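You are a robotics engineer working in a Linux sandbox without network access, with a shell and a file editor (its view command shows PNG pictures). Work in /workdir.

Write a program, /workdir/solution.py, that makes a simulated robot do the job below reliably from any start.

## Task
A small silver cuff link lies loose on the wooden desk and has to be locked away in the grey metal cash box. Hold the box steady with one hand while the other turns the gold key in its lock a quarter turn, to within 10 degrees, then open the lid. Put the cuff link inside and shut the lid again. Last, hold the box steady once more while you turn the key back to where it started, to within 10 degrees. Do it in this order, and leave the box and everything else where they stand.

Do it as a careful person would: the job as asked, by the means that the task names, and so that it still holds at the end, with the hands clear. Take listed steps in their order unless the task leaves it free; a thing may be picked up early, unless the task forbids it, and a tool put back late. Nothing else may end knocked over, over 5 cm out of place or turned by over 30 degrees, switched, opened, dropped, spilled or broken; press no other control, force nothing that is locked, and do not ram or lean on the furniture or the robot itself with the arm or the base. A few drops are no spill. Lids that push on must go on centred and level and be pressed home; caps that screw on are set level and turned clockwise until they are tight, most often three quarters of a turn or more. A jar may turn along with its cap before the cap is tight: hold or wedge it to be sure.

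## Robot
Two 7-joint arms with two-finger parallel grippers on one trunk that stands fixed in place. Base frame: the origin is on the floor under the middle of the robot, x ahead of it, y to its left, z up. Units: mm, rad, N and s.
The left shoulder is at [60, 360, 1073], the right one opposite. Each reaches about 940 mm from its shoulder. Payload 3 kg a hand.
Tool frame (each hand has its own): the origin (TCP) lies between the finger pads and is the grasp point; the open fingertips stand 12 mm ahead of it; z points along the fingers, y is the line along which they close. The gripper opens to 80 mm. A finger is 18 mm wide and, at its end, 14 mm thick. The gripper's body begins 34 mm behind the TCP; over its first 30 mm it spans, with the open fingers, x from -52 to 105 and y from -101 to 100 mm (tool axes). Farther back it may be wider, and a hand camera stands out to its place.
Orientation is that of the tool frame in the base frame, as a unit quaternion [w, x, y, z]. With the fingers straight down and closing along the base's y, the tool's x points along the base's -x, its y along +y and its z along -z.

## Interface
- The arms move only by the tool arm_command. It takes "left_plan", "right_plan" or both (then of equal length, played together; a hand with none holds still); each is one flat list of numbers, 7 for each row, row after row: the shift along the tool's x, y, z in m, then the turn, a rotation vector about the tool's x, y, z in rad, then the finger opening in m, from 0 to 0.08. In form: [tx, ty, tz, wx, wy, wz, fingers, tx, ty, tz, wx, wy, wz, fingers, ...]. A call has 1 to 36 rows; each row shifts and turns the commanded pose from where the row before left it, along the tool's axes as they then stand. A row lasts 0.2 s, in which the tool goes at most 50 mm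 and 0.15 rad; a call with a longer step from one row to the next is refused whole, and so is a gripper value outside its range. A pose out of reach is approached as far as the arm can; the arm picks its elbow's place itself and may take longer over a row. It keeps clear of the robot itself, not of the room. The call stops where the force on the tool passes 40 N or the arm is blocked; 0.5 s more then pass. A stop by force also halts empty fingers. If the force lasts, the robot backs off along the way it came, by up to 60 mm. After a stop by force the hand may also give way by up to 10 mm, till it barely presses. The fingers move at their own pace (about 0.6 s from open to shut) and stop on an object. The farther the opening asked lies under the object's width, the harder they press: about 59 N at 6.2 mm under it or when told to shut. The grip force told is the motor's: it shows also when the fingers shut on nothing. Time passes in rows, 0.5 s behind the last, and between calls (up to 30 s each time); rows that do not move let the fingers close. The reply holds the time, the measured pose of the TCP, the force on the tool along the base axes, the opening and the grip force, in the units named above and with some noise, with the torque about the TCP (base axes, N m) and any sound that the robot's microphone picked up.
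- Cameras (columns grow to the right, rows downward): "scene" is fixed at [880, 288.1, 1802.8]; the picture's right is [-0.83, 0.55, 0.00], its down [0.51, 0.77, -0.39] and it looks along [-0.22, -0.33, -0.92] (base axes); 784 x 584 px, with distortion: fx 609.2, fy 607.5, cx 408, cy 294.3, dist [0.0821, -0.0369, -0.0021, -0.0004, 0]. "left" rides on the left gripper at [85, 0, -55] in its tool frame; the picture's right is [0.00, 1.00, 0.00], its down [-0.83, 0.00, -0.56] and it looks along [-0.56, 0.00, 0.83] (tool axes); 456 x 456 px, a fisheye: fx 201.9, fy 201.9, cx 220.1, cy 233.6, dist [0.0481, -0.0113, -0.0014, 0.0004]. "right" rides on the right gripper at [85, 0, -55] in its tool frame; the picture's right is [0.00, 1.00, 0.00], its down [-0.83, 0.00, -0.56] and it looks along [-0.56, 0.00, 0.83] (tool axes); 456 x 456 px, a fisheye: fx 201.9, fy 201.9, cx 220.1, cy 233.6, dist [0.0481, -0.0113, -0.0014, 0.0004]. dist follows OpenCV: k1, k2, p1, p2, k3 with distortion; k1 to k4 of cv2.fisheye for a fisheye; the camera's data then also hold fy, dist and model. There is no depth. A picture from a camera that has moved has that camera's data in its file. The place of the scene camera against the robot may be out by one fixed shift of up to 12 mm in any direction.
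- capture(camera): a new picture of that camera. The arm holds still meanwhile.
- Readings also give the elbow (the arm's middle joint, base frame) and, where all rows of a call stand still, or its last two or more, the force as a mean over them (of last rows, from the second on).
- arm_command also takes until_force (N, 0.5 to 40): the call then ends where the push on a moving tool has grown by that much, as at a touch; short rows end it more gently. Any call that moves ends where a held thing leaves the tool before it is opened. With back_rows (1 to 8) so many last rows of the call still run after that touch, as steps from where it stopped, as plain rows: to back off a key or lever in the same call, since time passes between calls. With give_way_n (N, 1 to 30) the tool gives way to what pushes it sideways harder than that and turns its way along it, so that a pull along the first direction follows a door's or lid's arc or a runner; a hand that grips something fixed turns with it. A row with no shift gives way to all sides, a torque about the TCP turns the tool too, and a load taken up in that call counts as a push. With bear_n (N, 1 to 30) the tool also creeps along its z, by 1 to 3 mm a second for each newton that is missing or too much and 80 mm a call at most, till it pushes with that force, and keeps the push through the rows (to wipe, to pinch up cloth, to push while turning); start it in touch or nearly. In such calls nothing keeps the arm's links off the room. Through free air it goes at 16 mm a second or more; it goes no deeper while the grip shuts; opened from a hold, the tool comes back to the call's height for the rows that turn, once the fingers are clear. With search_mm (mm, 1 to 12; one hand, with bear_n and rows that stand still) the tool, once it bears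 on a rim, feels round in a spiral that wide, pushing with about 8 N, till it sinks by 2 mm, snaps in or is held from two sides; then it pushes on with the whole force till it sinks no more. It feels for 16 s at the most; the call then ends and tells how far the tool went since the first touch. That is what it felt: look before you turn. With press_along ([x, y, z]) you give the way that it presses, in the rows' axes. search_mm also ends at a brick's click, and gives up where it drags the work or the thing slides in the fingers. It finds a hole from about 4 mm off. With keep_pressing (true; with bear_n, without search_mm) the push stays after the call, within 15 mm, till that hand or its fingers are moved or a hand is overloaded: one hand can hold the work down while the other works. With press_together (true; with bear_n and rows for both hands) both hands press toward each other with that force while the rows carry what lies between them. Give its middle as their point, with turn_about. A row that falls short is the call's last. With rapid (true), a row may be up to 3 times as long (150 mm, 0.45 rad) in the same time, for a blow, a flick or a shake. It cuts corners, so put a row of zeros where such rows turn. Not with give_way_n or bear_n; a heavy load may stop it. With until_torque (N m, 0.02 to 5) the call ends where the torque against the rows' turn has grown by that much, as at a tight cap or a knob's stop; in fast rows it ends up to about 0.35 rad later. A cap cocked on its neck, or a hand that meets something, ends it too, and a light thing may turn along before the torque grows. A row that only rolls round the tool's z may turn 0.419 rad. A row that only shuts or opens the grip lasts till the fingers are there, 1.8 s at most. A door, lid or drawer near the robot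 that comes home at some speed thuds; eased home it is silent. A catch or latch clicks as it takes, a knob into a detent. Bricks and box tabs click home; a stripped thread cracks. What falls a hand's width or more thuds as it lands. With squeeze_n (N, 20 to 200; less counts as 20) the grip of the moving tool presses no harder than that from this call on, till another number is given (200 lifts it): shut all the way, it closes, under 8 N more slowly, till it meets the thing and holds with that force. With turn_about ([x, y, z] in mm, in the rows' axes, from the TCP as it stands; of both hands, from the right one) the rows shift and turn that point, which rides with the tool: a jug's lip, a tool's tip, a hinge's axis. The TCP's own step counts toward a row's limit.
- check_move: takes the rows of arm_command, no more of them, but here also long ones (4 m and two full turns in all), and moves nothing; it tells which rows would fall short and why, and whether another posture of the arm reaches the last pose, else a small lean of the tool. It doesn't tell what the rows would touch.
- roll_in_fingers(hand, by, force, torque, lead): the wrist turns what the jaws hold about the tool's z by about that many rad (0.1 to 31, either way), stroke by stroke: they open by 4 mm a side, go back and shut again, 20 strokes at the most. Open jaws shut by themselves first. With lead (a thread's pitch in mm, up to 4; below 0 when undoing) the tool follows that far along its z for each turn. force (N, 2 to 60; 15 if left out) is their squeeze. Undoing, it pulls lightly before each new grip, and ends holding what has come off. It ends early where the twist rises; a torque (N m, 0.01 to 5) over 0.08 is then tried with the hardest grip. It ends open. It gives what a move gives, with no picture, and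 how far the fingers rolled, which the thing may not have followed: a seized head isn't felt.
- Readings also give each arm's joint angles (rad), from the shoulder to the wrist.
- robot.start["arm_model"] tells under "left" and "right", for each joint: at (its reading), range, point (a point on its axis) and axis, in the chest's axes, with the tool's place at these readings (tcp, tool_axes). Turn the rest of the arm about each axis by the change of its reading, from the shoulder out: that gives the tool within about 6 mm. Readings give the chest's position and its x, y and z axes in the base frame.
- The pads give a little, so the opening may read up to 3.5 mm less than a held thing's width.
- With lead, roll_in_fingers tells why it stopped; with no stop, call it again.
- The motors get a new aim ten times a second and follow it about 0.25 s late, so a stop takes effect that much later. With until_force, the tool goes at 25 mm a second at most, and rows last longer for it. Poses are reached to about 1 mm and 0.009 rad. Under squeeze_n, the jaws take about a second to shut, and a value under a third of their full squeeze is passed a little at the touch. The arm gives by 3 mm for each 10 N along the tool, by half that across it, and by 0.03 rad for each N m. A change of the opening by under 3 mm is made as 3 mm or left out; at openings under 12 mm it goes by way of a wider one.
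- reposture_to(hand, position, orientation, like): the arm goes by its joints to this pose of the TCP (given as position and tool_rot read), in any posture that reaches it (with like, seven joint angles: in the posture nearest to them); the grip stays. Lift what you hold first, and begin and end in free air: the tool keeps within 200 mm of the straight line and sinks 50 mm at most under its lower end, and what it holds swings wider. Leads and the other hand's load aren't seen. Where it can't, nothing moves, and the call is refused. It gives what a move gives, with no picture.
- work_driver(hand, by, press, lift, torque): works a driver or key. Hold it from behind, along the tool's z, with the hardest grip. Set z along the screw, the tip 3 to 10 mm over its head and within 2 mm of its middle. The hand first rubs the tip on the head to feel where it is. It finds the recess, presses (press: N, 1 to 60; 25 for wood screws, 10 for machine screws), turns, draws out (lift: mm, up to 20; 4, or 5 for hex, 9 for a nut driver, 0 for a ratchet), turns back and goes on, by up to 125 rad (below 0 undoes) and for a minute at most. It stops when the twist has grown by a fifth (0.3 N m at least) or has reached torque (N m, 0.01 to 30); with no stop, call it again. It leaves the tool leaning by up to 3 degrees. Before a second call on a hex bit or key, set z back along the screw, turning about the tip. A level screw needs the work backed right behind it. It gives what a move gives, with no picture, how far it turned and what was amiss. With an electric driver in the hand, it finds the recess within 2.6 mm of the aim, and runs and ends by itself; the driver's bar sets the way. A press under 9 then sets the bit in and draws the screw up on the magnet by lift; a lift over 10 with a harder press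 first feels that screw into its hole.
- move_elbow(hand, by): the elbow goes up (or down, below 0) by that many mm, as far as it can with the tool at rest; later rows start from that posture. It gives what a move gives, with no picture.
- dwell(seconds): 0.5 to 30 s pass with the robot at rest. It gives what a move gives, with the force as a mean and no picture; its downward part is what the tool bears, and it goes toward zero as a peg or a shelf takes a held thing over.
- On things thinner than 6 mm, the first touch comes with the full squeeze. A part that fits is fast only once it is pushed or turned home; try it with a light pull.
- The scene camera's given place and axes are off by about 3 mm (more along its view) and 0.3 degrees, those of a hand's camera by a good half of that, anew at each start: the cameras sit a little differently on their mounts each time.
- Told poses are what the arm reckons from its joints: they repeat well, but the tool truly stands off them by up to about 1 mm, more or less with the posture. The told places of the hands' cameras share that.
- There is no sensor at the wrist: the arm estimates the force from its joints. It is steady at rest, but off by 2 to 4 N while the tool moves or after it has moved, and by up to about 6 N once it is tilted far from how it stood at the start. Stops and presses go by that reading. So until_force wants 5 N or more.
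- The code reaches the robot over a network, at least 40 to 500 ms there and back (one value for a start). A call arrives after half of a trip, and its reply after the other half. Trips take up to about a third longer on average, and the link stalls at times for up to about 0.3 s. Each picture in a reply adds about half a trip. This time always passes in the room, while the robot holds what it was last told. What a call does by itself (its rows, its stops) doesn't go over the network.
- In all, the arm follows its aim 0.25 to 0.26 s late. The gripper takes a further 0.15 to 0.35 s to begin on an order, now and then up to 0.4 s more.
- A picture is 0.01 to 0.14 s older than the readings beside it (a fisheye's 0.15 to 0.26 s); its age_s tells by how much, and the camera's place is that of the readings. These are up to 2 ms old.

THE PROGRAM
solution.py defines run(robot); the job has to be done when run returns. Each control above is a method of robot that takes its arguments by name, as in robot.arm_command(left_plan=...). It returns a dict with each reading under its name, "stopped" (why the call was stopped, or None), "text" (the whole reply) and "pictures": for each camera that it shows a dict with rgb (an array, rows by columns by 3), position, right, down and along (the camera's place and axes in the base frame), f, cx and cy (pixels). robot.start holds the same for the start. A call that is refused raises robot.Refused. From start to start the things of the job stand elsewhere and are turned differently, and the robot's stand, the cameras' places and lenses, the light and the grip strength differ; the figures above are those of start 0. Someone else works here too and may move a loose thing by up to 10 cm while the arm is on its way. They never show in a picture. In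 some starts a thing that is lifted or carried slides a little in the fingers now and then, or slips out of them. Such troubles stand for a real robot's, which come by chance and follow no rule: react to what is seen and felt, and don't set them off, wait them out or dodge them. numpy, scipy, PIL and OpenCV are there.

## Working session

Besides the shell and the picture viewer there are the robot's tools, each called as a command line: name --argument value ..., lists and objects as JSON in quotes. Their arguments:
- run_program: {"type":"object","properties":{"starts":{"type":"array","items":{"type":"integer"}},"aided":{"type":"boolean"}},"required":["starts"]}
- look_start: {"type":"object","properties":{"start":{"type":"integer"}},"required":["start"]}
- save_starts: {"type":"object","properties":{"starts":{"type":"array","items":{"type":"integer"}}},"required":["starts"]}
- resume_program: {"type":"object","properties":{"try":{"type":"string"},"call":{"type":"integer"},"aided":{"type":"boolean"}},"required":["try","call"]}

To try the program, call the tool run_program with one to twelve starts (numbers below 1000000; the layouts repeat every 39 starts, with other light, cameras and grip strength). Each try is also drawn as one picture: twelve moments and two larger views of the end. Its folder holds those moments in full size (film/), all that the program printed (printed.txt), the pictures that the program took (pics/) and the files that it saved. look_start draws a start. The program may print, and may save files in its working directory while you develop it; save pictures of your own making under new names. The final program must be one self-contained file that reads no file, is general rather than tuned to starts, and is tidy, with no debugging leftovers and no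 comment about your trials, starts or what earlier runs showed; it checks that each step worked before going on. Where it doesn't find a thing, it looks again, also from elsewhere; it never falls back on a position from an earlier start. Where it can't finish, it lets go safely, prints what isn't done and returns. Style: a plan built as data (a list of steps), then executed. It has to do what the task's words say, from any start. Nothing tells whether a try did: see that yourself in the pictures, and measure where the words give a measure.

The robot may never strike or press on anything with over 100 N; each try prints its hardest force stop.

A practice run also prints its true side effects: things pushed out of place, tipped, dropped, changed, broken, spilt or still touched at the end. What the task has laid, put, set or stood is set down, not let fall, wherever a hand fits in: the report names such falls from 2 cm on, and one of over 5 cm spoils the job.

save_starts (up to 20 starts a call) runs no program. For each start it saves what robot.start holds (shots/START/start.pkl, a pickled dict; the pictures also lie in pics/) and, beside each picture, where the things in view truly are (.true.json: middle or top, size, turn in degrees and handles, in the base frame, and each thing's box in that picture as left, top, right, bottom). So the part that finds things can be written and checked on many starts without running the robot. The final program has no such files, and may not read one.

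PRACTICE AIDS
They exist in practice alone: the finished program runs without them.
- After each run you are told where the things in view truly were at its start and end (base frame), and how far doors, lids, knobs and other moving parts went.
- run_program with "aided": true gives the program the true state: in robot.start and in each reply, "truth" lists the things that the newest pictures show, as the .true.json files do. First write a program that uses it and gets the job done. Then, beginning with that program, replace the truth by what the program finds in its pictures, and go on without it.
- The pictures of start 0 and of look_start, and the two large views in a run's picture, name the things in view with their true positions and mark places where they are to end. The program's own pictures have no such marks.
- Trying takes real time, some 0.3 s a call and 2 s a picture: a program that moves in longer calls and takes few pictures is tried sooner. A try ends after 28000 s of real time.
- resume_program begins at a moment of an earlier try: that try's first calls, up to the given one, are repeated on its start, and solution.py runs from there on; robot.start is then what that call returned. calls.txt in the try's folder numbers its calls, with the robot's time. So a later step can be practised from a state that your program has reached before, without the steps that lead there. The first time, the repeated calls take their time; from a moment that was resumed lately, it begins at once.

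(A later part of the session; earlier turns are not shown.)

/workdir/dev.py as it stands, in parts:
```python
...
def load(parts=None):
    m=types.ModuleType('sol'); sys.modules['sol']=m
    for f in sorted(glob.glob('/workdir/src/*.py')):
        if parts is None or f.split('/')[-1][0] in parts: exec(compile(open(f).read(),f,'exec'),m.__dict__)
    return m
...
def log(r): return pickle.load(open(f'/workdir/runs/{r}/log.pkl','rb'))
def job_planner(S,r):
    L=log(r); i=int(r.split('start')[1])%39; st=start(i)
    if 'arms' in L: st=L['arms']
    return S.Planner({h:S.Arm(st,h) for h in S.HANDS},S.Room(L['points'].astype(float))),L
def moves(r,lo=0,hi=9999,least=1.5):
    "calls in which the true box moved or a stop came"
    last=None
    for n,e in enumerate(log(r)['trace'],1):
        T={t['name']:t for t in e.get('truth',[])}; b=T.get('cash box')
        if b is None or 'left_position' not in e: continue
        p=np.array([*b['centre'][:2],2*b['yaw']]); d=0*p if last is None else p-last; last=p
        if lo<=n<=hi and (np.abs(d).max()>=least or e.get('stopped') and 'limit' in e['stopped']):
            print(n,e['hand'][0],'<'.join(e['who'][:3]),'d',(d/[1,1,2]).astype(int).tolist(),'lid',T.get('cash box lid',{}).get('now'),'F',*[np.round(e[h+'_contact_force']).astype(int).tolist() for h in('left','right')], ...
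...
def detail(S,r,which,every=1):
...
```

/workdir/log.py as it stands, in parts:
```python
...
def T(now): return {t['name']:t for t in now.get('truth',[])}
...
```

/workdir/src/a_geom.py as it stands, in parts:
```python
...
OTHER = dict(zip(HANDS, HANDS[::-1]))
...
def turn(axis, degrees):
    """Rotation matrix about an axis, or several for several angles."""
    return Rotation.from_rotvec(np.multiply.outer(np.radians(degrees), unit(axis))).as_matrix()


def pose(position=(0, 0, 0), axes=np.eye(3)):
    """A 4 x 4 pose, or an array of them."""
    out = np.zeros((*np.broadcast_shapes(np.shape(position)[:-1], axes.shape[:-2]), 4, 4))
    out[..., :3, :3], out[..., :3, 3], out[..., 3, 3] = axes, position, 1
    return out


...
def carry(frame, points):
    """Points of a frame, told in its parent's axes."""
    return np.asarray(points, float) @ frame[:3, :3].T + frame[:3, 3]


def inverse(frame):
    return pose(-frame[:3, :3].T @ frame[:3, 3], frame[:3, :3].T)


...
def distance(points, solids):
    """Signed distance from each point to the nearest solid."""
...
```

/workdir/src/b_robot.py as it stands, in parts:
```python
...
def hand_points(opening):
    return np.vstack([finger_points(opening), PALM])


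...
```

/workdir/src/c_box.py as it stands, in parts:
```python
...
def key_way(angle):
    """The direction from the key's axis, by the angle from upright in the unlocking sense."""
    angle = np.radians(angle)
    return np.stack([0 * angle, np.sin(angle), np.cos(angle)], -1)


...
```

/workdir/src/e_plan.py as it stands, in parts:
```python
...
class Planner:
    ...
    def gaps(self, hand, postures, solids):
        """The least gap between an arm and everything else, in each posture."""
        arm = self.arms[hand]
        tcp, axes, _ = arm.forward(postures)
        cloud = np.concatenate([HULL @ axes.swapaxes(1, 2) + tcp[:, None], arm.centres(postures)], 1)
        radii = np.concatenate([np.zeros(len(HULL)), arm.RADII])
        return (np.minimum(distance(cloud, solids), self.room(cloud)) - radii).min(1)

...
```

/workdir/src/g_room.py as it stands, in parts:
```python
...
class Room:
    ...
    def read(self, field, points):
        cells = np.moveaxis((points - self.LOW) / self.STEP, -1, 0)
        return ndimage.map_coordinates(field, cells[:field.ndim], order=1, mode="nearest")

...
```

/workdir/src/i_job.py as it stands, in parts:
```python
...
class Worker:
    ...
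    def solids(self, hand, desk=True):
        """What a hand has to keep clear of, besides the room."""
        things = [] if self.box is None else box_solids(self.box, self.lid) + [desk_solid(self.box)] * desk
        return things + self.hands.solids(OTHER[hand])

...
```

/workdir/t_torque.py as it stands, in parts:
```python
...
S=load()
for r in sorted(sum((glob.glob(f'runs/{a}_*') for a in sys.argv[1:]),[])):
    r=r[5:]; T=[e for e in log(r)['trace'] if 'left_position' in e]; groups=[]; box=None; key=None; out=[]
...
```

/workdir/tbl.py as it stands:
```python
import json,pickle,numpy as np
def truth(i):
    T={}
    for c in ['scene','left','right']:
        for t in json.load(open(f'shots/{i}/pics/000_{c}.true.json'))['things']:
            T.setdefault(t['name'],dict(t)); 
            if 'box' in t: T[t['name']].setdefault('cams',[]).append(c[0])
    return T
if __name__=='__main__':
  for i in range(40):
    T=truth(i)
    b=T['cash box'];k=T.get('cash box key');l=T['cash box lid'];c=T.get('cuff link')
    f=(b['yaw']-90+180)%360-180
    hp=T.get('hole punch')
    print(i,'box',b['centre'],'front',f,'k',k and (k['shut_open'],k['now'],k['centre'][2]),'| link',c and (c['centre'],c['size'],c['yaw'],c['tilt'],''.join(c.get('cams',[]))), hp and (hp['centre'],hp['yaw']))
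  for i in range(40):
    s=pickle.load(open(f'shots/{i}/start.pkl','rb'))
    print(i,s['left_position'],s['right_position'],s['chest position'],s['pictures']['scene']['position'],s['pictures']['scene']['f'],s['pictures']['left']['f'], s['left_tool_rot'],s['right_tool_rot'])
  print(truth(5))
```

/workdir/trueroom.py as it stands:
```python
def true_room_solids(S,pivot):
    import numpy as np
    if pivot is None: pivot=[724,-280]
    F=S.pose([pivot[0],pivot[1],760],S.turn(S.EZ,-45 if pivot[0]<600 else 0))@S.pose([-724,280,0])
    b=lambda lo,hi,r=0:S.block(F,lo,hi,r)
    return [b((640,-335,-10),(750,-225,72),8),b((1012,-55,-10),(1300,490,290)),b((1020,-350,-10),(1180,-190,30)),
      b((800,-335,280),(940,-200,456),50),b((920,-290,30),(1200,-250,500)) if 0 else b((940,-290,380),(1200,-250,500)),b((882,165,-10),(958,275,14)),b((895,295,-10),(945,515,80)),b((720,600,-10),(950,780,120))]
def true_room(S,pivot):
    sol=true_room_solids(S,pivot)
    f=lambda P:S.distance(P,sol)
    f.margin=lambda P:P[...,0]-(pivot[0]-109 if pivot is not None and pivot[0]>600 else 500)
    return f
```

```bash
cd /workdir; python3 -c "
from dev import *
from scipy.spatial.transform import Rotation as Ro
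S=load()
detail(S,'034_start14',[4],2)
P,L=job_planner(S,'034_start14'); T=L['trace']
tool=lambda e,h:S.pose(e[h+'_position'],Ro.from_quat(np.roll(e[h+'_tool_rot'],-1)).as_matrix())
for e in T[396:415:2]+T[411:413]:
    sol=P.arms['right'].solids(np.array(e['right_joint angles']),tool(e,'right'),80)
    tt={t['name']:t for t in e['truth']}
    print(e['t'],P.gaps('left',np.array([e['left_joint angles']]),sol).round(),S.distance(S.carry(tool(e,'left'),S.hand_points(80)),sol).min().round(),np.round(e['right_position']),tt['cash box']['centre'],tt['cash box key']['centre'],tt['cash box lid']['now'],e['left_ft_torque'])
"
```

```text
034_start14 4 axes [[-0.93, 0.32, 0.16], [0.07, 0.61, -0.79], [-0.35, -0.73, -0.59]]
  F [0, 0, 0] Ft [0, 0, 0] Mt [0, 0, 0] ends [[5, 36, 7], [-2, 23, 23]] desk 8 box 7 87.9
  F [0, -5, 4] Ft [-1, -6, 2] Mt [0, -1, 0] ends [[5, 38, 7], [-2, 25, 23]] desk 11 box 7 87.9
  F [-2, -8, 11] Ft [1, -13, 0] Mt [1, -1, -1] ends [[5, 38, 8], [-2, 25, 24]] desk 11 box 8 87.9
  F [-1, -6, 16] Ft [2, -17, -5] Mt [0, -1, -2] ends [[5, 39, 10], [-2, 26, 26]] desk 13 box 8 87.8
  F [-1, -7, 18] Ft [1, -19, -5] Mt [0, -2, -2] ends [[4, 41, 11], [-3, 28, 28]] desk 16 box 8 87.7
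  F [-1, -5, 19] Ft [2, -18, -8] Mt [0, -2, -2] ends [[3, 44, 14], [-3, 31, 31]] desk 20 box 8 87.6
  F [-1, -7, 20] Ft [2, -20, -7] Mt [0, -2, -2] ends [[3, 46, 17], [-4, 34, 33]] desk 24 box 8 87.3
590.3 [55.] 54.0 [817. -15. 857.] [865.0, -6.0, 787.0] [902.0, 85.0, 793.0] -0.0 [0.45, -0.02, 0.07]
594.0 [39.] 37.0 [817. -15. 857.] [865.0, -6.0, 787.0] [902.0, 85.0, 793.0] -0.0 [0.41, -0.03, 0.11]
596.5 [37.] 34.0 [817. -15. 857.] [865.0, -6.0, 787.0] [902.0, 85.0, 793.0] -0.0 [0.4, 0.09, -0.03]
598.6 [37.] 35.0 [817. -15. 857.] [865.0, -6.0, 787.0] [902.0, 85.0, 793.0] -0.0 [0.45, 0.0, -0.01]
600.8 [37.] 35.0 [817. -15. 857.] [865.0, -6.0, 787.0] [902.0, 84.0, 793.0] -0.0 [0.45, -0.01, -0.08]
602.9 [39.] 36.0 [817. -16. 858.] [865.0, -7.0, 787.0] [903.0, 82.0, 795.0] -0.0 [0.53, 0.05, -0.11]
605.0 [40.] 37.0 [818. -18. 859.] [866.0, -9.0, 789.0] [905.0, 80.0, 798.0] -0.0 [0.45, 0.09, -0.13]
607.1 [40.] 38.0 [818. -19. 860.] [867.0, -11.0, 790.0] [908.0, 77.0, 801.0] -0.0 [0.43, 0.03, -0.09]
609.6 [31.] 30.0 [819. -16. 857.] [867.0, -11.0, 787.0] [909.0, 77.0, 793.0] -0.0 [0.35, 0.0, 0.07]
612.3 [32.] 32.0 [819. -16. 857.] [867.0, -11.0, 787.0] [909.0, 77.0, 793.0] -0.0 [0.44, -0.05, 0.19]
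608.1 [42.] 39.0 [818. -20. 860.] [868.0, -11.0, 791.0] [909.0, 77.0, 803.0] -0.0 [0.44, 0.02, -0.13]
609.6 [31.] 30.0 [819. -16. 857.] [867.0, -11.0, 787.0] [909.0, 77.0, 793.0] -0.0 [0.35, 0.0, 0.07]
```

```bash
cd /workdir; cat > t_slide.py <<'EOF'
from dev import *
from scipy.spatial.transform import Rotation as Ro
S=load()
tool=lambda e,h:S.pose(e[h+'_position'],Ro.from_quat(np.roll(e[h+'_tool_rot'],-1)).as_matrix())
for r in sorted(sum((glob.glob(f'runs/{a}_*') for a in sys.argv[1:]),[])):
    r=r[5:]; T=[e for e in log(r)['trace'] if 'left_position' in e]; groups=[]; box=None; key=None; out=[]
    names=[x for x in open(f'runs/{r}/printed.txt').read().split('|') if len(x)>4 and x[0] in 'lr' and x[1] in 'EBFP' and '=' in x and '>' not in x]
    for n,e in enumerate(T):
        tt={t['name']:t for t in e.get('truth',[])}
        if 'cash box' in tt: b=tt['cash box']; box=S.pose([*b['centre'][:2],760],S.turn(S.EZ,b['yaw']-90))
        key=tt.get('cash box key',{}).get('now',key); e['B']=box; e['key']=key
        if 'press' in e['who']:
            if not groups or groups[-1][-1]!=n-1: groups.append([])
            groups[-1].append(n)
    last=None
    for g,nm in zip(groups,names):
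        E=[T[n] for n in g]; kh=E[-1]['hand']; hh=S.OTHER[kh]; B=E[0]['B']
        E=E[[e['hand'] for e in E].index(kh)+1:]; E=[e for e in E if 'bear' not in e['who'] and e['hand']==kh][:-2]
        a=float(nm[2:nm.index('=')]); push=B[:3,:3]@S.key_way(a); W=tool(E[0],kh)
        c=S.carry(S.inverse(W),S.carry(B,S.KEY)); c=np.array([0,47*np.sign(c[1]),8])
        d=np.array([S.carry(tool(e,kh),c)-S.carry(W,c) for e in E]); side=np.cross(push,B[:3,0]); H=np.array([np.subtract(e[hh+'_position'],E[0][hh+'_position']) for e in E])
        m=lambda v:v[np.abs(v).argmax()]
        if nm[:4]!=last: out.append(f"{nm[1:5]}:{m(d@side):.0f},{m(d@B[:3,0]):.0f} h{np.hypot(*H.T[:2]).max():.1f},{H[:,2].max():.1f}")
        last=nm[:4]
    print(r[4:],*out,sep=' | ')
EOF
python3 t_slide.py 033 034
```

```text
start12 | B126:-2,1 h0.2,0.0 | E151:-1,-1 h0.2,0.1 | E143:-2,-2 h0.5,0.2 | E179:-7,-2 h1.9,0.1 | E146:1,-0 h0.2,0.2 | E156:-0,-1 h0.1,0.1 | B130:1,1 h0.3,0.1 | E155:1,-1 h0.1,0.0
start18 | B138:-2,-1 h0.0,0.0 | E180:-3,-2 h0.2,0.1
start3 | E143:-4,-1 h0.2,0.0 | E178:-7,0 h0.0,0.0 | E182:-7,-3 h0.2,0.0 | B213:-1,1 h0.0,0.0 | E145:1,-1 h0.0,0.0 | E151:1,-1 h0.0,0.0 | E149:-0,-1 h0.0,0.0 | E151:1,-1 h0.0,0.0 | E149:1,0 h0.1,0.0
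start31 | B131:-3,1 h0.3,0.2 | E161:-3,-1 h0.0,0.0 | E192:-3,0 h0.0,0.0 | E137:1,-1 h0.1,0.0
start6 | E156:-4,-1 h0.0,0.0 | E184:-3,-0 h0.0,0.0
start9 | B144:-2,-1 h0.3,0.0 | E158:-1,-2 h0.2,0.2 | E168:-2,-1 h0.2,0.1 | E178:-3,-1 h0.2,0.0 | E194:-1,-1 h0.1,0.2
start12 | B126:-3,-1 h0.6,0.2 | E148:-2,-2 h0.4,0.2 | E174:-2,-1 h0.1,0.2 | E149:-2,-1 h0.2,0.1 | E170:-2,-1 h0.0,0.0 | E150:1,-1 h0.2,0.2
start14 | F138:-9,-3 h0.1,0.0 | B149:-5,-1 h0.1,0.0 | B164:-2,1 h0.1,0.0 | E193:-2,-2 h0.1,0.0 | P322:3,-3 h5.1,2.8
start22 | E158:-4,-1 h0.1,0.0 | E195:-3,-1 h0.0,0.0
start27
start34 | B155:-3,-2 h0.0,0.0 | E186:-4,-1 h0.1,0.0 | B143:2,0 h0.2,0.0 | E251:-1,1 h1.6,0.2
start9 | B145:-1,-1 h0.1,0.0 | E168:-2,-1 h0.2,0.2 | E198:-2,-1 h0.2,0.0
```

```bash
cd /workdir; ls; wc -l src/*
```

```text
aid.py
base.py
build.py
cam.py
dev.py
emb.py
embed.py
log.py
m1.py
m2.py
m3.py
m4.py
p_fric.py
p_key.py
p_r.py
p_see.py
p_x.py
pics
proto.py
runs
shots
solution.py
src
src_bak1
src_bak2
src_bak3
start0
t_box.py
t_cal.py
t_feat.py
t_h.py
t_in.py
t_kb.py
t_kb2.py
t_kb3.py
t_key.py
t_keyv.py
t_kv2.py
t_lid.py
t_lidv.py
t_link.py
t_look.py
t_p.py
t_reach.py
t_route.py
t_route2.py
t_slide.py
t_st.py
t_tmp.py
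t_tmp2.py
t_tmp3.py
t_torque.py
t_x.py
tbl.py
trueroom.py
v
v_key.py
v_l2.py
v_link.py
v_rect.py
v_show.py
v_tip.py
   88 src/a_geom.py
  166 src/b_robot.py
  203 src/c_box.py
   74 src/d_hands.py
  317 src/e_plan.py
  121 src/f_eyes.py
   77 src/g_room.py
  194 src/h_find.py
  467 src/i_job.py
 1707 total
```

```bash
cd /workdir; cat src/i_job.py
```

```text
# ---------------------------------------------------------------- the job

LOCKED, UNLOCKED = 0.0, 90.0
KEY_THERE, KEY_NEAR = 4.5, 6.5      # degrees from its goal; the second does where the key will go no farther
FORCE_STOP = 40.0                   # the robot stops a move at this force; presses stay below it
HANDY = 810.0                       # up to this x the arms reach straight down to the desk
OUTWARD = {"left": 1, "right": -1}


class Worker:
    """What is known of the desk, and the ways of getting about and looking that all steps use."""

    def __init__(self, robot):
        self.robot, self.hands = robot, Hands(robot)
        self.planner = Planner(self.hands.arms, lambda points: np.full(points.shape[:-1], 1e3))
        self.mounts, self.scene_shift, self.views = {}, np.zeros(3), []
        self.box, self.lid = None, 0.0

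    def solids(self, hand, desk=True):
        """What a hand has to keep clear of, besides the room."""
        things = [] if self.box is None else box_solids(self.box, self.lid) + [desk_solid(self.box)] * desk
        return things + self.hands.solids(OTHER[hand])

    def go(self, hand, poses, step=8.0, **options):
        stop = self.hands.move(hand, poses, step, **options)
        if stop:
            raise Trouble(f"the {hand} hand was stopped: {stop}")

    def travel(self, hand, tool, posture=None):
        """Goes through free air to a pose. A posture that it does not get to is not chosen again in this step."""
        arm, shunned = self.hands.arms[hand], self.planner.shunned[hand]
        posture = arm.solve(tool[None])[0][0] if posture is None else posture
        shunned.append(posture)
        route = self.planner.route(hand, self.hands.joints(hand), posture, self.solids(hand))
        if route is None:
            raise Trouble(f"there is no free way for the {hand} arm")
        stages = [q for a, b in zip(route, route[1:]) for q in np.linspace(a, b, int(np.abs(b - a).max()) + 2)[1:]]
        for q, there in zip(stages, [arm.tool_at(q) for q in stages[:-1]] + [tool]):
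            stop = self.hands.reposture(hand, there, q)
            if stop:
                raise Trouble(f"the {hand} arm was stopped on its way: {stop}")
        shunned.pop()

    def retreat(self, hand):
        """Draws a hand back from whatever it is close to, in the direction that leaves most room."""
        tool, posture, solids = self.hands.tool(hand), self.hands.joints(hand), self.solids(hand)
        if self.planner.gaps(hand, posture[None], solids)[0] < 10:
            ways = [EZ, *(turn(EZ, heading) @ EX / 2 + EZ / 2 - tool[:3, 2] for heading in range(0, 360, 90))]
            paths = np.array([between(tool, shifted(tool, 40 * way), 9, 1) for way in [-tool[:3, 2], *unit(ways)]])
            postures, good = self.hands.arms[hand].follow(paths, np.tile(posture, (len(paths), 1)))
            gaps = self.planner.gaps(hand, postures.reshape(-1, 7), solids).reshape(len(paths), -1)
            self.hands.move(hand, paths[(3 * gaps.min(1) + gaps.mean(1) + 100 * good).argmax()], 6)

    def approach(self, way):
        if abs(self.hands.asked[way.hand] - way.opening) > 1:
            self.hands.grip(way.hand, way.opening)
        self.travel(way.hand, way.path[0], way.postures[0])

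    def go_back(self, way):
        """Goes back along a way, from wherever the hand is on it, to where it took hold."""
        nearest = np.linalg.norm((way.path[1:-1] - self.hands.tool(way.hand))[:, :3, 3], axis=1).argmin()
        self.hands.move(way.hand, way.path[nearest + 1:0:-1], 6)

    def park(self, *hands):
        for hand in hands:
            home = pose((400, 330 * OUTWARD[hand], 1150), pointing(-EZ, -EX))
            if np.linalg.norm(self.hands.tool(hand)[:3, 3] - home[:3, 3]) > 10:
                self.travel(hand, home)

    def shot(self, hand):
        self.hands.rest(hand, 1)
        return self.robot.capture(camera=hand)["pictures"][hand]

    def picture(self, hand):
        data = self.shot(hand)
        return Picture(data, self.hands.tool(hand) @ self.mounts[hand], self.hands.width(hand))

    def scene(self):
        data = self.robot.capture(camera="scene")["pictures"]["scene"]
        return Picture(data, shifted(told_frame(data), self.scene_shift))

    def look(self, hands, target, sides, far, within=50):
        """Pictures of a target from about the given sides and distance, each by the hand that gets there best."""
        pictures = []
        for side in sides:
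            ways = [self.planner.look(hand, target, side, far, self.solids(hand), within) for hand in hands]
            if any(ways):
                way = min(filter(None, ways), key=lambda way: way.cost)
                self.park(*(hand for hand in hands if hand != way.hand))
                self.approach(way)
                pictures.append(self.picture(way.hand))
        return pictures


class Job(Worker):
    """The steps. Each checks its own work, and raises Trouble where that fails."""

    def __init__(self, robot):
        super().__init__(robot)
        self.stand = None                           # where the box was found
        self.key, self.failed = None, []            # the key's angle if it is known; kinds of strokes that have failed
        self.hold = self.free_force = None          # the way of the hand that steadies the box; its reading in free air
        self.swing, self.holds_lid = None, False    # the way to swing the lid
        self.link, self.guesses = None, []          # where the link lies if that is known, and where it may lie
        self.place = None                           # the way to set the link down

    # -------- looking round

    def survey(self):
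        """Draws both hands back, and takes five pictures with each, to find the box and what is in the way."""
        hands, points, views = self.hands, [], []
        axes = turn(EY, -40) @ pointing(-EZ, -EX)
        right, down, _ = (axes @ LENS_AXES).T
        stands = {hand: pose((430, 235 * OUTWARD[hand], 1190), axes) for hand in HANDS}
        for hand in HANDS:
            hands.grip(hand, WIDE_OPEN)
            self.travel(hand, stands[hand])
        for hand in HANDS:
            shots, tools = [], []
            for by in (right, down, -right, -down, 0 * down):
                self.go(hand, [shifted(stands[hand], 65 * by)], 40)
                shots.append(self.shot(hand))
                tools.append(hands.tool(hand))
            self.mounts[hand] = camera_mount(shots, tools[-1])
            views.append([Picture(data, tool @ self.mounts[hand], WIDE_OPEN) for data, tool in zip(shots, tools)])
            found = stereo_points(views[-1][-1:] + views[-1][:-1])
            points.append(found[distance(found, hands.solids(OTHER[hand])) > 50])
        middles, scene = [pictures[-1] for pictures in views], self.scene()
        fits = [fit_box(middles, guess, 12) for guess in box_guesses(middles + [scene], 2)]
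        self.box = fits[int(fits[1][1] > fits[0][1] + 0.08)][0]
        if self.box[:3, 0] @ self.box[:3, 3] > 0:
            self.box = self.box @ HALF_TURN
        self.scene_shift += (self.box - fit_box([scene], self.box, 14)[0])[:3, 3]
        points = np.vstack(points)
        outline = [block(self.box, (-FRONT - 12, -SIDE, 0), (FRONT + 12, SIDE, BAR_TOP))]
        self.planner.room = Room(points[distance(points, outline) > 22])
        spots = [spot for pictures in views for spot in self.spots(pictures, np.array([750, 100, DESK]), (300, 650), 2.5)]
        self.guesses = [place for _, place in sorted(spots, key=lambda spot: -spot[0])]
        self.views, self.stand = middles, self.box
        self.park(*HANDS)

    def read_key(self, hands):
        """Looks at the box's front, corrects the box's pose, and tells the key's angle, or None if no key shows."""
        sides = [self.box[:3, :3] @ (1, side, 0.85) for side in (-0.65, 0.65)]
        pictures = self.look(hands, carry(self.box, KEY), sides, 130)
        if not pictures:
            return None
        box, fit = fit_box(pictures, self.box, 9)
        if fit > 0.38:
            self.box = box
        angle, fit, aside = fit_key(pictures, self.box)
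        if fit < 0.4:
            return None
        self.box = self.box @ pose(0.7 * aside * EY)
        return float(np.clip(angle, LOCKED, UNLOCKED))

    def find_key(self):
        """Looks for the key on both long sides of the box; if it is on neither, the box is looked for anew."""
        self.release()
        for _ in range(2):
            self.key = self.read_key(HANDS)
            if self.key is not None:
                return
            self.box = self.box @ HALF_TURN
        self.park(*HANDS)
        self.survey()
        raise Trouble("no key was to be seen on the box")

    def spots(self, pictures, centre, half, step):
        def bare(points):
            room = self.planner.room
            return (distance(points, body_solids(self.box)) > 6) & (room(points) > 12) & (room.margin(points) > -60)

        return link_spots(pictures, centre, half, step, bare)

    def scan(self, hands, centre, far):
        """Spots round a centre that look like the link from three sides."""
        pictures = self.look(hands, centre, [EZ + 0.45 * side for side in (EY, -EX, -EY)], far, 24)
        return self.spots(pictures, centre, 0.7 * far, far / 160) if len(pictures) > 2 else []

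    def find_link(self, hands=HANDS):
        """Looks closely at the likely spots; if the link is at none, looks over the desk from elsewhere for more."""
        areas = self.guesses[:1] + [np.array([720, y, DESK]) for y in (350, 0, -300)]
        for area in [None, *areas]:
            guesses = self.guesses if area is None else [place for _, place in self.scan(hands, area, 380)]
            found = []
            for guess in guesses[:3]:
                if not found or max(found, key=lambda spot: spot[0])[0] < 0.25:
                    found += self.scan(hands, guess, 190)
            if any(likeness > 0.1 for likeness, _ in found):
                self.link = max(found, key=lambda spot: spot[0])[1]
                return
        raise Trouble("the cuff link is not to be seen")

    # -------- the key

    def steady(self, way):
        """Sets a hand's open fingertips on the lid."""
        hands, hand = self.hands, way.hand
        self.approach(way)
        self.go(hand, [shifted(way.path[1], 8 * EZ)], 10)
        self.hold, self.free_force = way, hands.force(hand)
        hands.nudge(hand, -16 * EZ, 2, until_force=6)
        hands.bear(hand, -15 * EZ, self.free_force, 4)
        if not -10 < (hands.tool(hand) - way.path[1])[2, 3] < 4:
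            raise Trouble("the shut lid is not where the hand feels for it")

    def release(self):
        if self.hold:
            way, self.hold = self.hold, None
            self.hands.bear(way.hand, -4 * EZ, self.free_force)
            self.hands.nudge(way.hand, 15 * EZ, 5)
            self.hands.move(way.hand, [way.path[0]])

    def pinch(self, way):
        hands, hand = self.hands, way.hand
        first, last, lean, flip = way.detail.rolls
        hands.bear(self.hold.hand, -18 * EZ, self.free_force)
        self.go(hand, [way.path[1] @ pose(-6 * EZ)], 6)
        self.go(hand, [way.path[1]], 3)
        hands.grip(hand, 0)
        hands.rest(hand)
        if first != last:
            rolls = np.linspace(first, last, abs(last - first) // 5 + 1)[1:]
            hands.move(hand, [self.box @ pinch_tool(roll, lean, flip) for roll in rolls], 5)
        hands.grip(hand, way.opening)
        self.go(hand, [way.path[3]], 6)

    def press(self, way):
        """Presses harder and harder till the finger has gone the whole way. The other hand leans against it."""
        hands, hand = self.hands, way.hand
        push, aim = self.box[:3, :3] @ way.detail.push, self.box[:3, :3] @ way.detail.aim
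        hands.bear(self.hold.hand, -31 * EZ - 12 * aim * [1, 1, 0], self.free_force)
        self.go(hand, [way.path[1] @ pose(-6 * EZ)], 6)
        self.go(hand, [way.path[1], shifted(way.path[1], 2 * push)], 3)
        zero = hands.force(hand)
        for _ in range(24):
            force, spare = zero - hands.force(hand), FORCE_STOP - 1 - np.linalg.norm(hands.force(hand))
            if spare < 1.8 or (hands.tool(hand) - way.path[2])[:3, 3] @ push > 4:
                break
            missing = aim * (max(force @ aim, 0) + min(spare, 7)) - force
            if hands.nudge(hand, 0.38 * missing / max(1, np.linalg.norm(missing) / 9), 2.5):
                break
        hands.bear(hand, 0 * EZ, zero, 6)
        hands.nudge(hand, -3 * push, 3)
        hands.bear(self.hold.hand, -18 * EZ, self.free_force, 3)
        self.go(hand, [way.path[3]], 6)

    def turn_key(self, goal):
        """Stroke after stroke, with the other hand on the lid, till the key is seen to stand at the goal."""
        for _ in range(14):
            if self.key is None:
                self.find_key()
            before, sense, way = self.key, np.sign(goal - self.key), None
            if abs(goal - before) > (KEY_NEAR if self.failed else KEY_THERE):
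                way, hold = self.planner.key(self.box, before, goal, self.hold, self.failed)
            if way is None:
                if abs(goal - before) > KEY_NEAR:
                    raise Trouble("no arm reaches the key")
                self.failed = []
                self.release()
                return self.park(*HANDS)
            drift = inverse(self.stand) @ self.box
            if np.linalg.norm(drift[:3, 3]) > 35 or abs(drift[1, 0]) > np.sin(np.radians(20)):
                raise Trouble("the box slides before the key turns")
            self.key, self.failed = None, self.failed + way.detail.kinds
            if not self.hold or (self.hold.hand, self.hold.detail) != (hold.hand, hold.detail):
                self.release()
                self.park(way.hand)
                self.steady(hold)
            self.approach(way)
            if way.detail.push is None:
                self.pinch(way)
            else:
                self.press(way)
            self.key = self.read_key([way.hand])
            if self.key is not None and sense * (self.key - before) >= 6:
                del self.failed[-len(way.detail.kinds):]
        raise Trouble("the key does not turn far enough")

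    # -------- the lid

    def read_lid(self, hand):
        side = self.box[:3, 0] * 0.3 - unit(self.box[:3, 3] * [1, 1, 0]) + EZ
        pictures = self.look([hand], carry(self.box, (-30, 0, 100)), [side], 330) + [self.scene()]
        angle, self.box = fit_lid(pictures, self.box)
        return angle

    def take_lid(self, way):
        """Comes in along the first leg of a swing's path, and takes hold of the lid."""
        self.approach(way)
        self.go(way.hand, [shifted(way.path[1], 10 * unit((way.path[0] - way.path[1])[:3, 3]))], 6)
        self.go(way.hand, [way.path[1]], 3)
        if way.detail.width:
            self.hands.grip(way.hand, 0, way.detail.squeeze)
            self.hands.rest(way.hand)
            if abs(self.hands.width(way.hand) - way.detail.width) > 4.5:
                raise Trouble("the fingers missed the lid")
        self.holds_lid = True

    def lower_lid(self):
        way = self.swing
        self.go_back(way)
        self.hands.grip(way.hand, way.opening)
        self.lid, self.holds_lid = 0.0, False
        self.go(way.hand, [way.path[0]], 6)

    def open_lid(self):
        """Lays the lid back on its stop, or holds it up where no arm can do that."""
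        if self.lid or self.holds_lid:
            self.shut_lid()
        if self.link is None:
            self.find_link()
        way, angle, self.place, _ = self.planner.lid_and_link(self.box, [self.link])
        if way is None:
            way, angle = self.make_room()
        self.swing = way
        self.park(OTHER[way.hand])
        self.take_lid(way)
        self.go(way.hand, way.path[2:-1])
        self.lid = angle
        if angle == LID_STOP:
            self.hands.grip(way.hand, way.opening)
            self.holds_lid = False
            self.go(way.hand, [way.path[-1]], 4)
            self.park(OTHER[self.place.hand])
        if self.read_lid(self.place.hand) < angle - 20:
            self.lid = 0.0
            raise Trouble("the lid did not come up")

    def shut_lid(self):
        """Goes back along the way that opened the lid."""
        way = self.swing
        self.park(OTHER[way.hand])
        if self.lid == LID_STOP and not self.holds_lid:
            self.take_lid(way._replace(path=way.path[::-1], postures=way.postures[::-1]))
        if self.holds_lid:
            self.lower_lid()
        angle = self.read_lid(way.hand)
        if angle > 6:
            self.lid = LID_STOP if angle > LID_LEANS else angle
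            raise Trouble("the lid is not shut")

    # -------- the cuff link

    def haul(self, way):
        """Takes the link by its top, carries it along a way and sets it down."""
        hands, hand = self.hands, way.hand
        spot, self.link, self.guesses = self.link, None, [self.link]
        self.approach(way)
        self.go(hand, [way.path[1] @ pose(-25 * EZ)], 10)
        there = self.spots([self.picture(hand)], spot, 10, 1.0)
        if not there or there[0][0] < 0.08:
            raise Trouble("the cuff link has gone from its place")
        self.go(hand, [way.path[1]], 5)
        hands.grip(hand, 0)
        hands.rest(hand)
        if not 1 < hands.width(hand) < 30:
            raise Trouble("the fingers missed the cuff link")
        stop = hands.move(hand, [*way.path[2:-1], shifted(way.path[-1], 12 * EZ)], 12)
        self.guesses = [hands.tool(hand)[:3, 3] * [1, 1, 0] + DESK * EZ]
        hands.rest(hand, 4 if stop else 1)
        if hands.width(hand) < 1:
            raise Trouble("the cuff link has slipped from the fingers")
        if stop:
            self.planner.shunned[hand].append(way.postures[0])
            self.guesses = [spot]
            self.go_back(way)
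            raise Trouble(f"the hand with the cuff link was stopped: {stop}")
        hands.move(hand, [shifted(way.path[-1], -EZ)], 3, until_force=7)
        hands.grip(hand, LINK_FREE)
        self.go(hand, [way.path[-2]])

    def make_room(self):
        """Moves the link to where it can be reached with the lid open; tells the lid's way and angle for that."""
        def free(points):
            gap = np.minimum(distance(points, box_solids(self.box, LID_STOP)), self.planner.room(points))
            return (gap > 70) & (self.planner.room.margin(points) > 35) & (points[..., 0] < HANDY)

        spots = bare_spots(self.views, self.box[:3, 3], free)[:14]
        spots.sort(key=lambda spot: np.linalg.norm(spot - self.link))
        swing, angle, self.place, spot = self.planner.lid_and_link(self.box, spots)
        for hand in HANDS if swing else ():
            self.park(OTHER[hand])
            solids = self.solids(hand, desk=False)
            place = self.planner.desk_place(hand, spot, solids)
            way = place and self.planner.carry_link(place, self.link, self.box, solids)
            if way:
                self.haul(way)
                self.find_link([hand])
                return swing, angle
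        raise Trouble("the arms do not reach the lid, the cuff link and the inside of the box in turn")

    def put_link(self):
        """If the link got away near the box, it is looked for inside as well as on the desk."""
        hand = self.place.hand
        if self.link is None and (distance(self.guesses, body_solids(self.box)) < 80).any():
            pictures = self.look([hand], carry(self.box, (0, 0, RIM + 8)), [EZ + self.box[:3, 0] / 5], 210, 30)
            if any(link_inside(picture, self.box) for picture in pictures):
                return
        if self.link is None:
            self.find_link([hand])
        way = self.planner.carry_link(self.place, self.link, self.box, self.solids(hand, desk=False))
        if way is None:
            self.open_lid()
            raise Trouble("the open lid was in the way")
        self.haul(way)

    # -------- the end

    def back_off(self):
        """Lets go of all but a raised lid, and draws the hands back from whatever they are at."""
        self.release()
        for hand in HANDS:
            if not (self.holds_lid and self.swing.hand == hand):
                if self.hands.asked[hand] < LINK_FREE:
                    self.hands.grip(hand, np.clip(self.hands.width(hand) + 14, LINK_FREE, WIDE_OPEN))
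                self.retreat(hand)

    def clear_hands(self):
        if self.holds_lid:
            self.park(OTHER[self.swing.hand])
            self.lower_lid()
        self.park(*HANDS)


Step = collections.namedtuple("Step", "what action arguments tries")

CLEAR_HANDS = Step("clear the hands", Job.clear_hands, (), 2)
PLAN = [
    Step("find the cash box", Job.survey, (), 2),
    Step("find the cuff link", Job.find_link, (), 2),
    Step("find the key", Job.find_key, (), 2),
    Step("turn the key a quarter turn", Job.turn_key, (UNLOCKED,), 4),
    Step("open the lid", Job.open_lid, (), 3),
    Step("put the cuff link in the box", Job.put_link, (), 6),
    Step("shut the lid", Job.shut_lid, (), 3),
    Step("find the key again", Job.find_key, (), 2),
    Step("turn the key back", Job.turn_key, (LOCKED,), 4),
    CLEAR_HANDS,
]


def attempt(job, step):
    job.planner.shunned.clear()
    for tries in range(step.tries):
        try:
            if tries:
                job.back_off()
            step.action(job, *step.arguments)
            return True
        except (Trouble, job.robot.Refused) as trouble:
            print(f"Trying to {step.what}: {trouble}")
    return False


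def run(robot):
    job = Job(robot)
    for done, step in enumerate(PLAN):
        if not attempt(job, step):
            attempt(job, Step("let go", Job.back_off, (), 1))
            attempt(job, CLEAR_HANDS)
            print("Not done:", "; ".join(step.what for step in PLAN[done:]))
            return
    print("The cuff link is locked away.")
```

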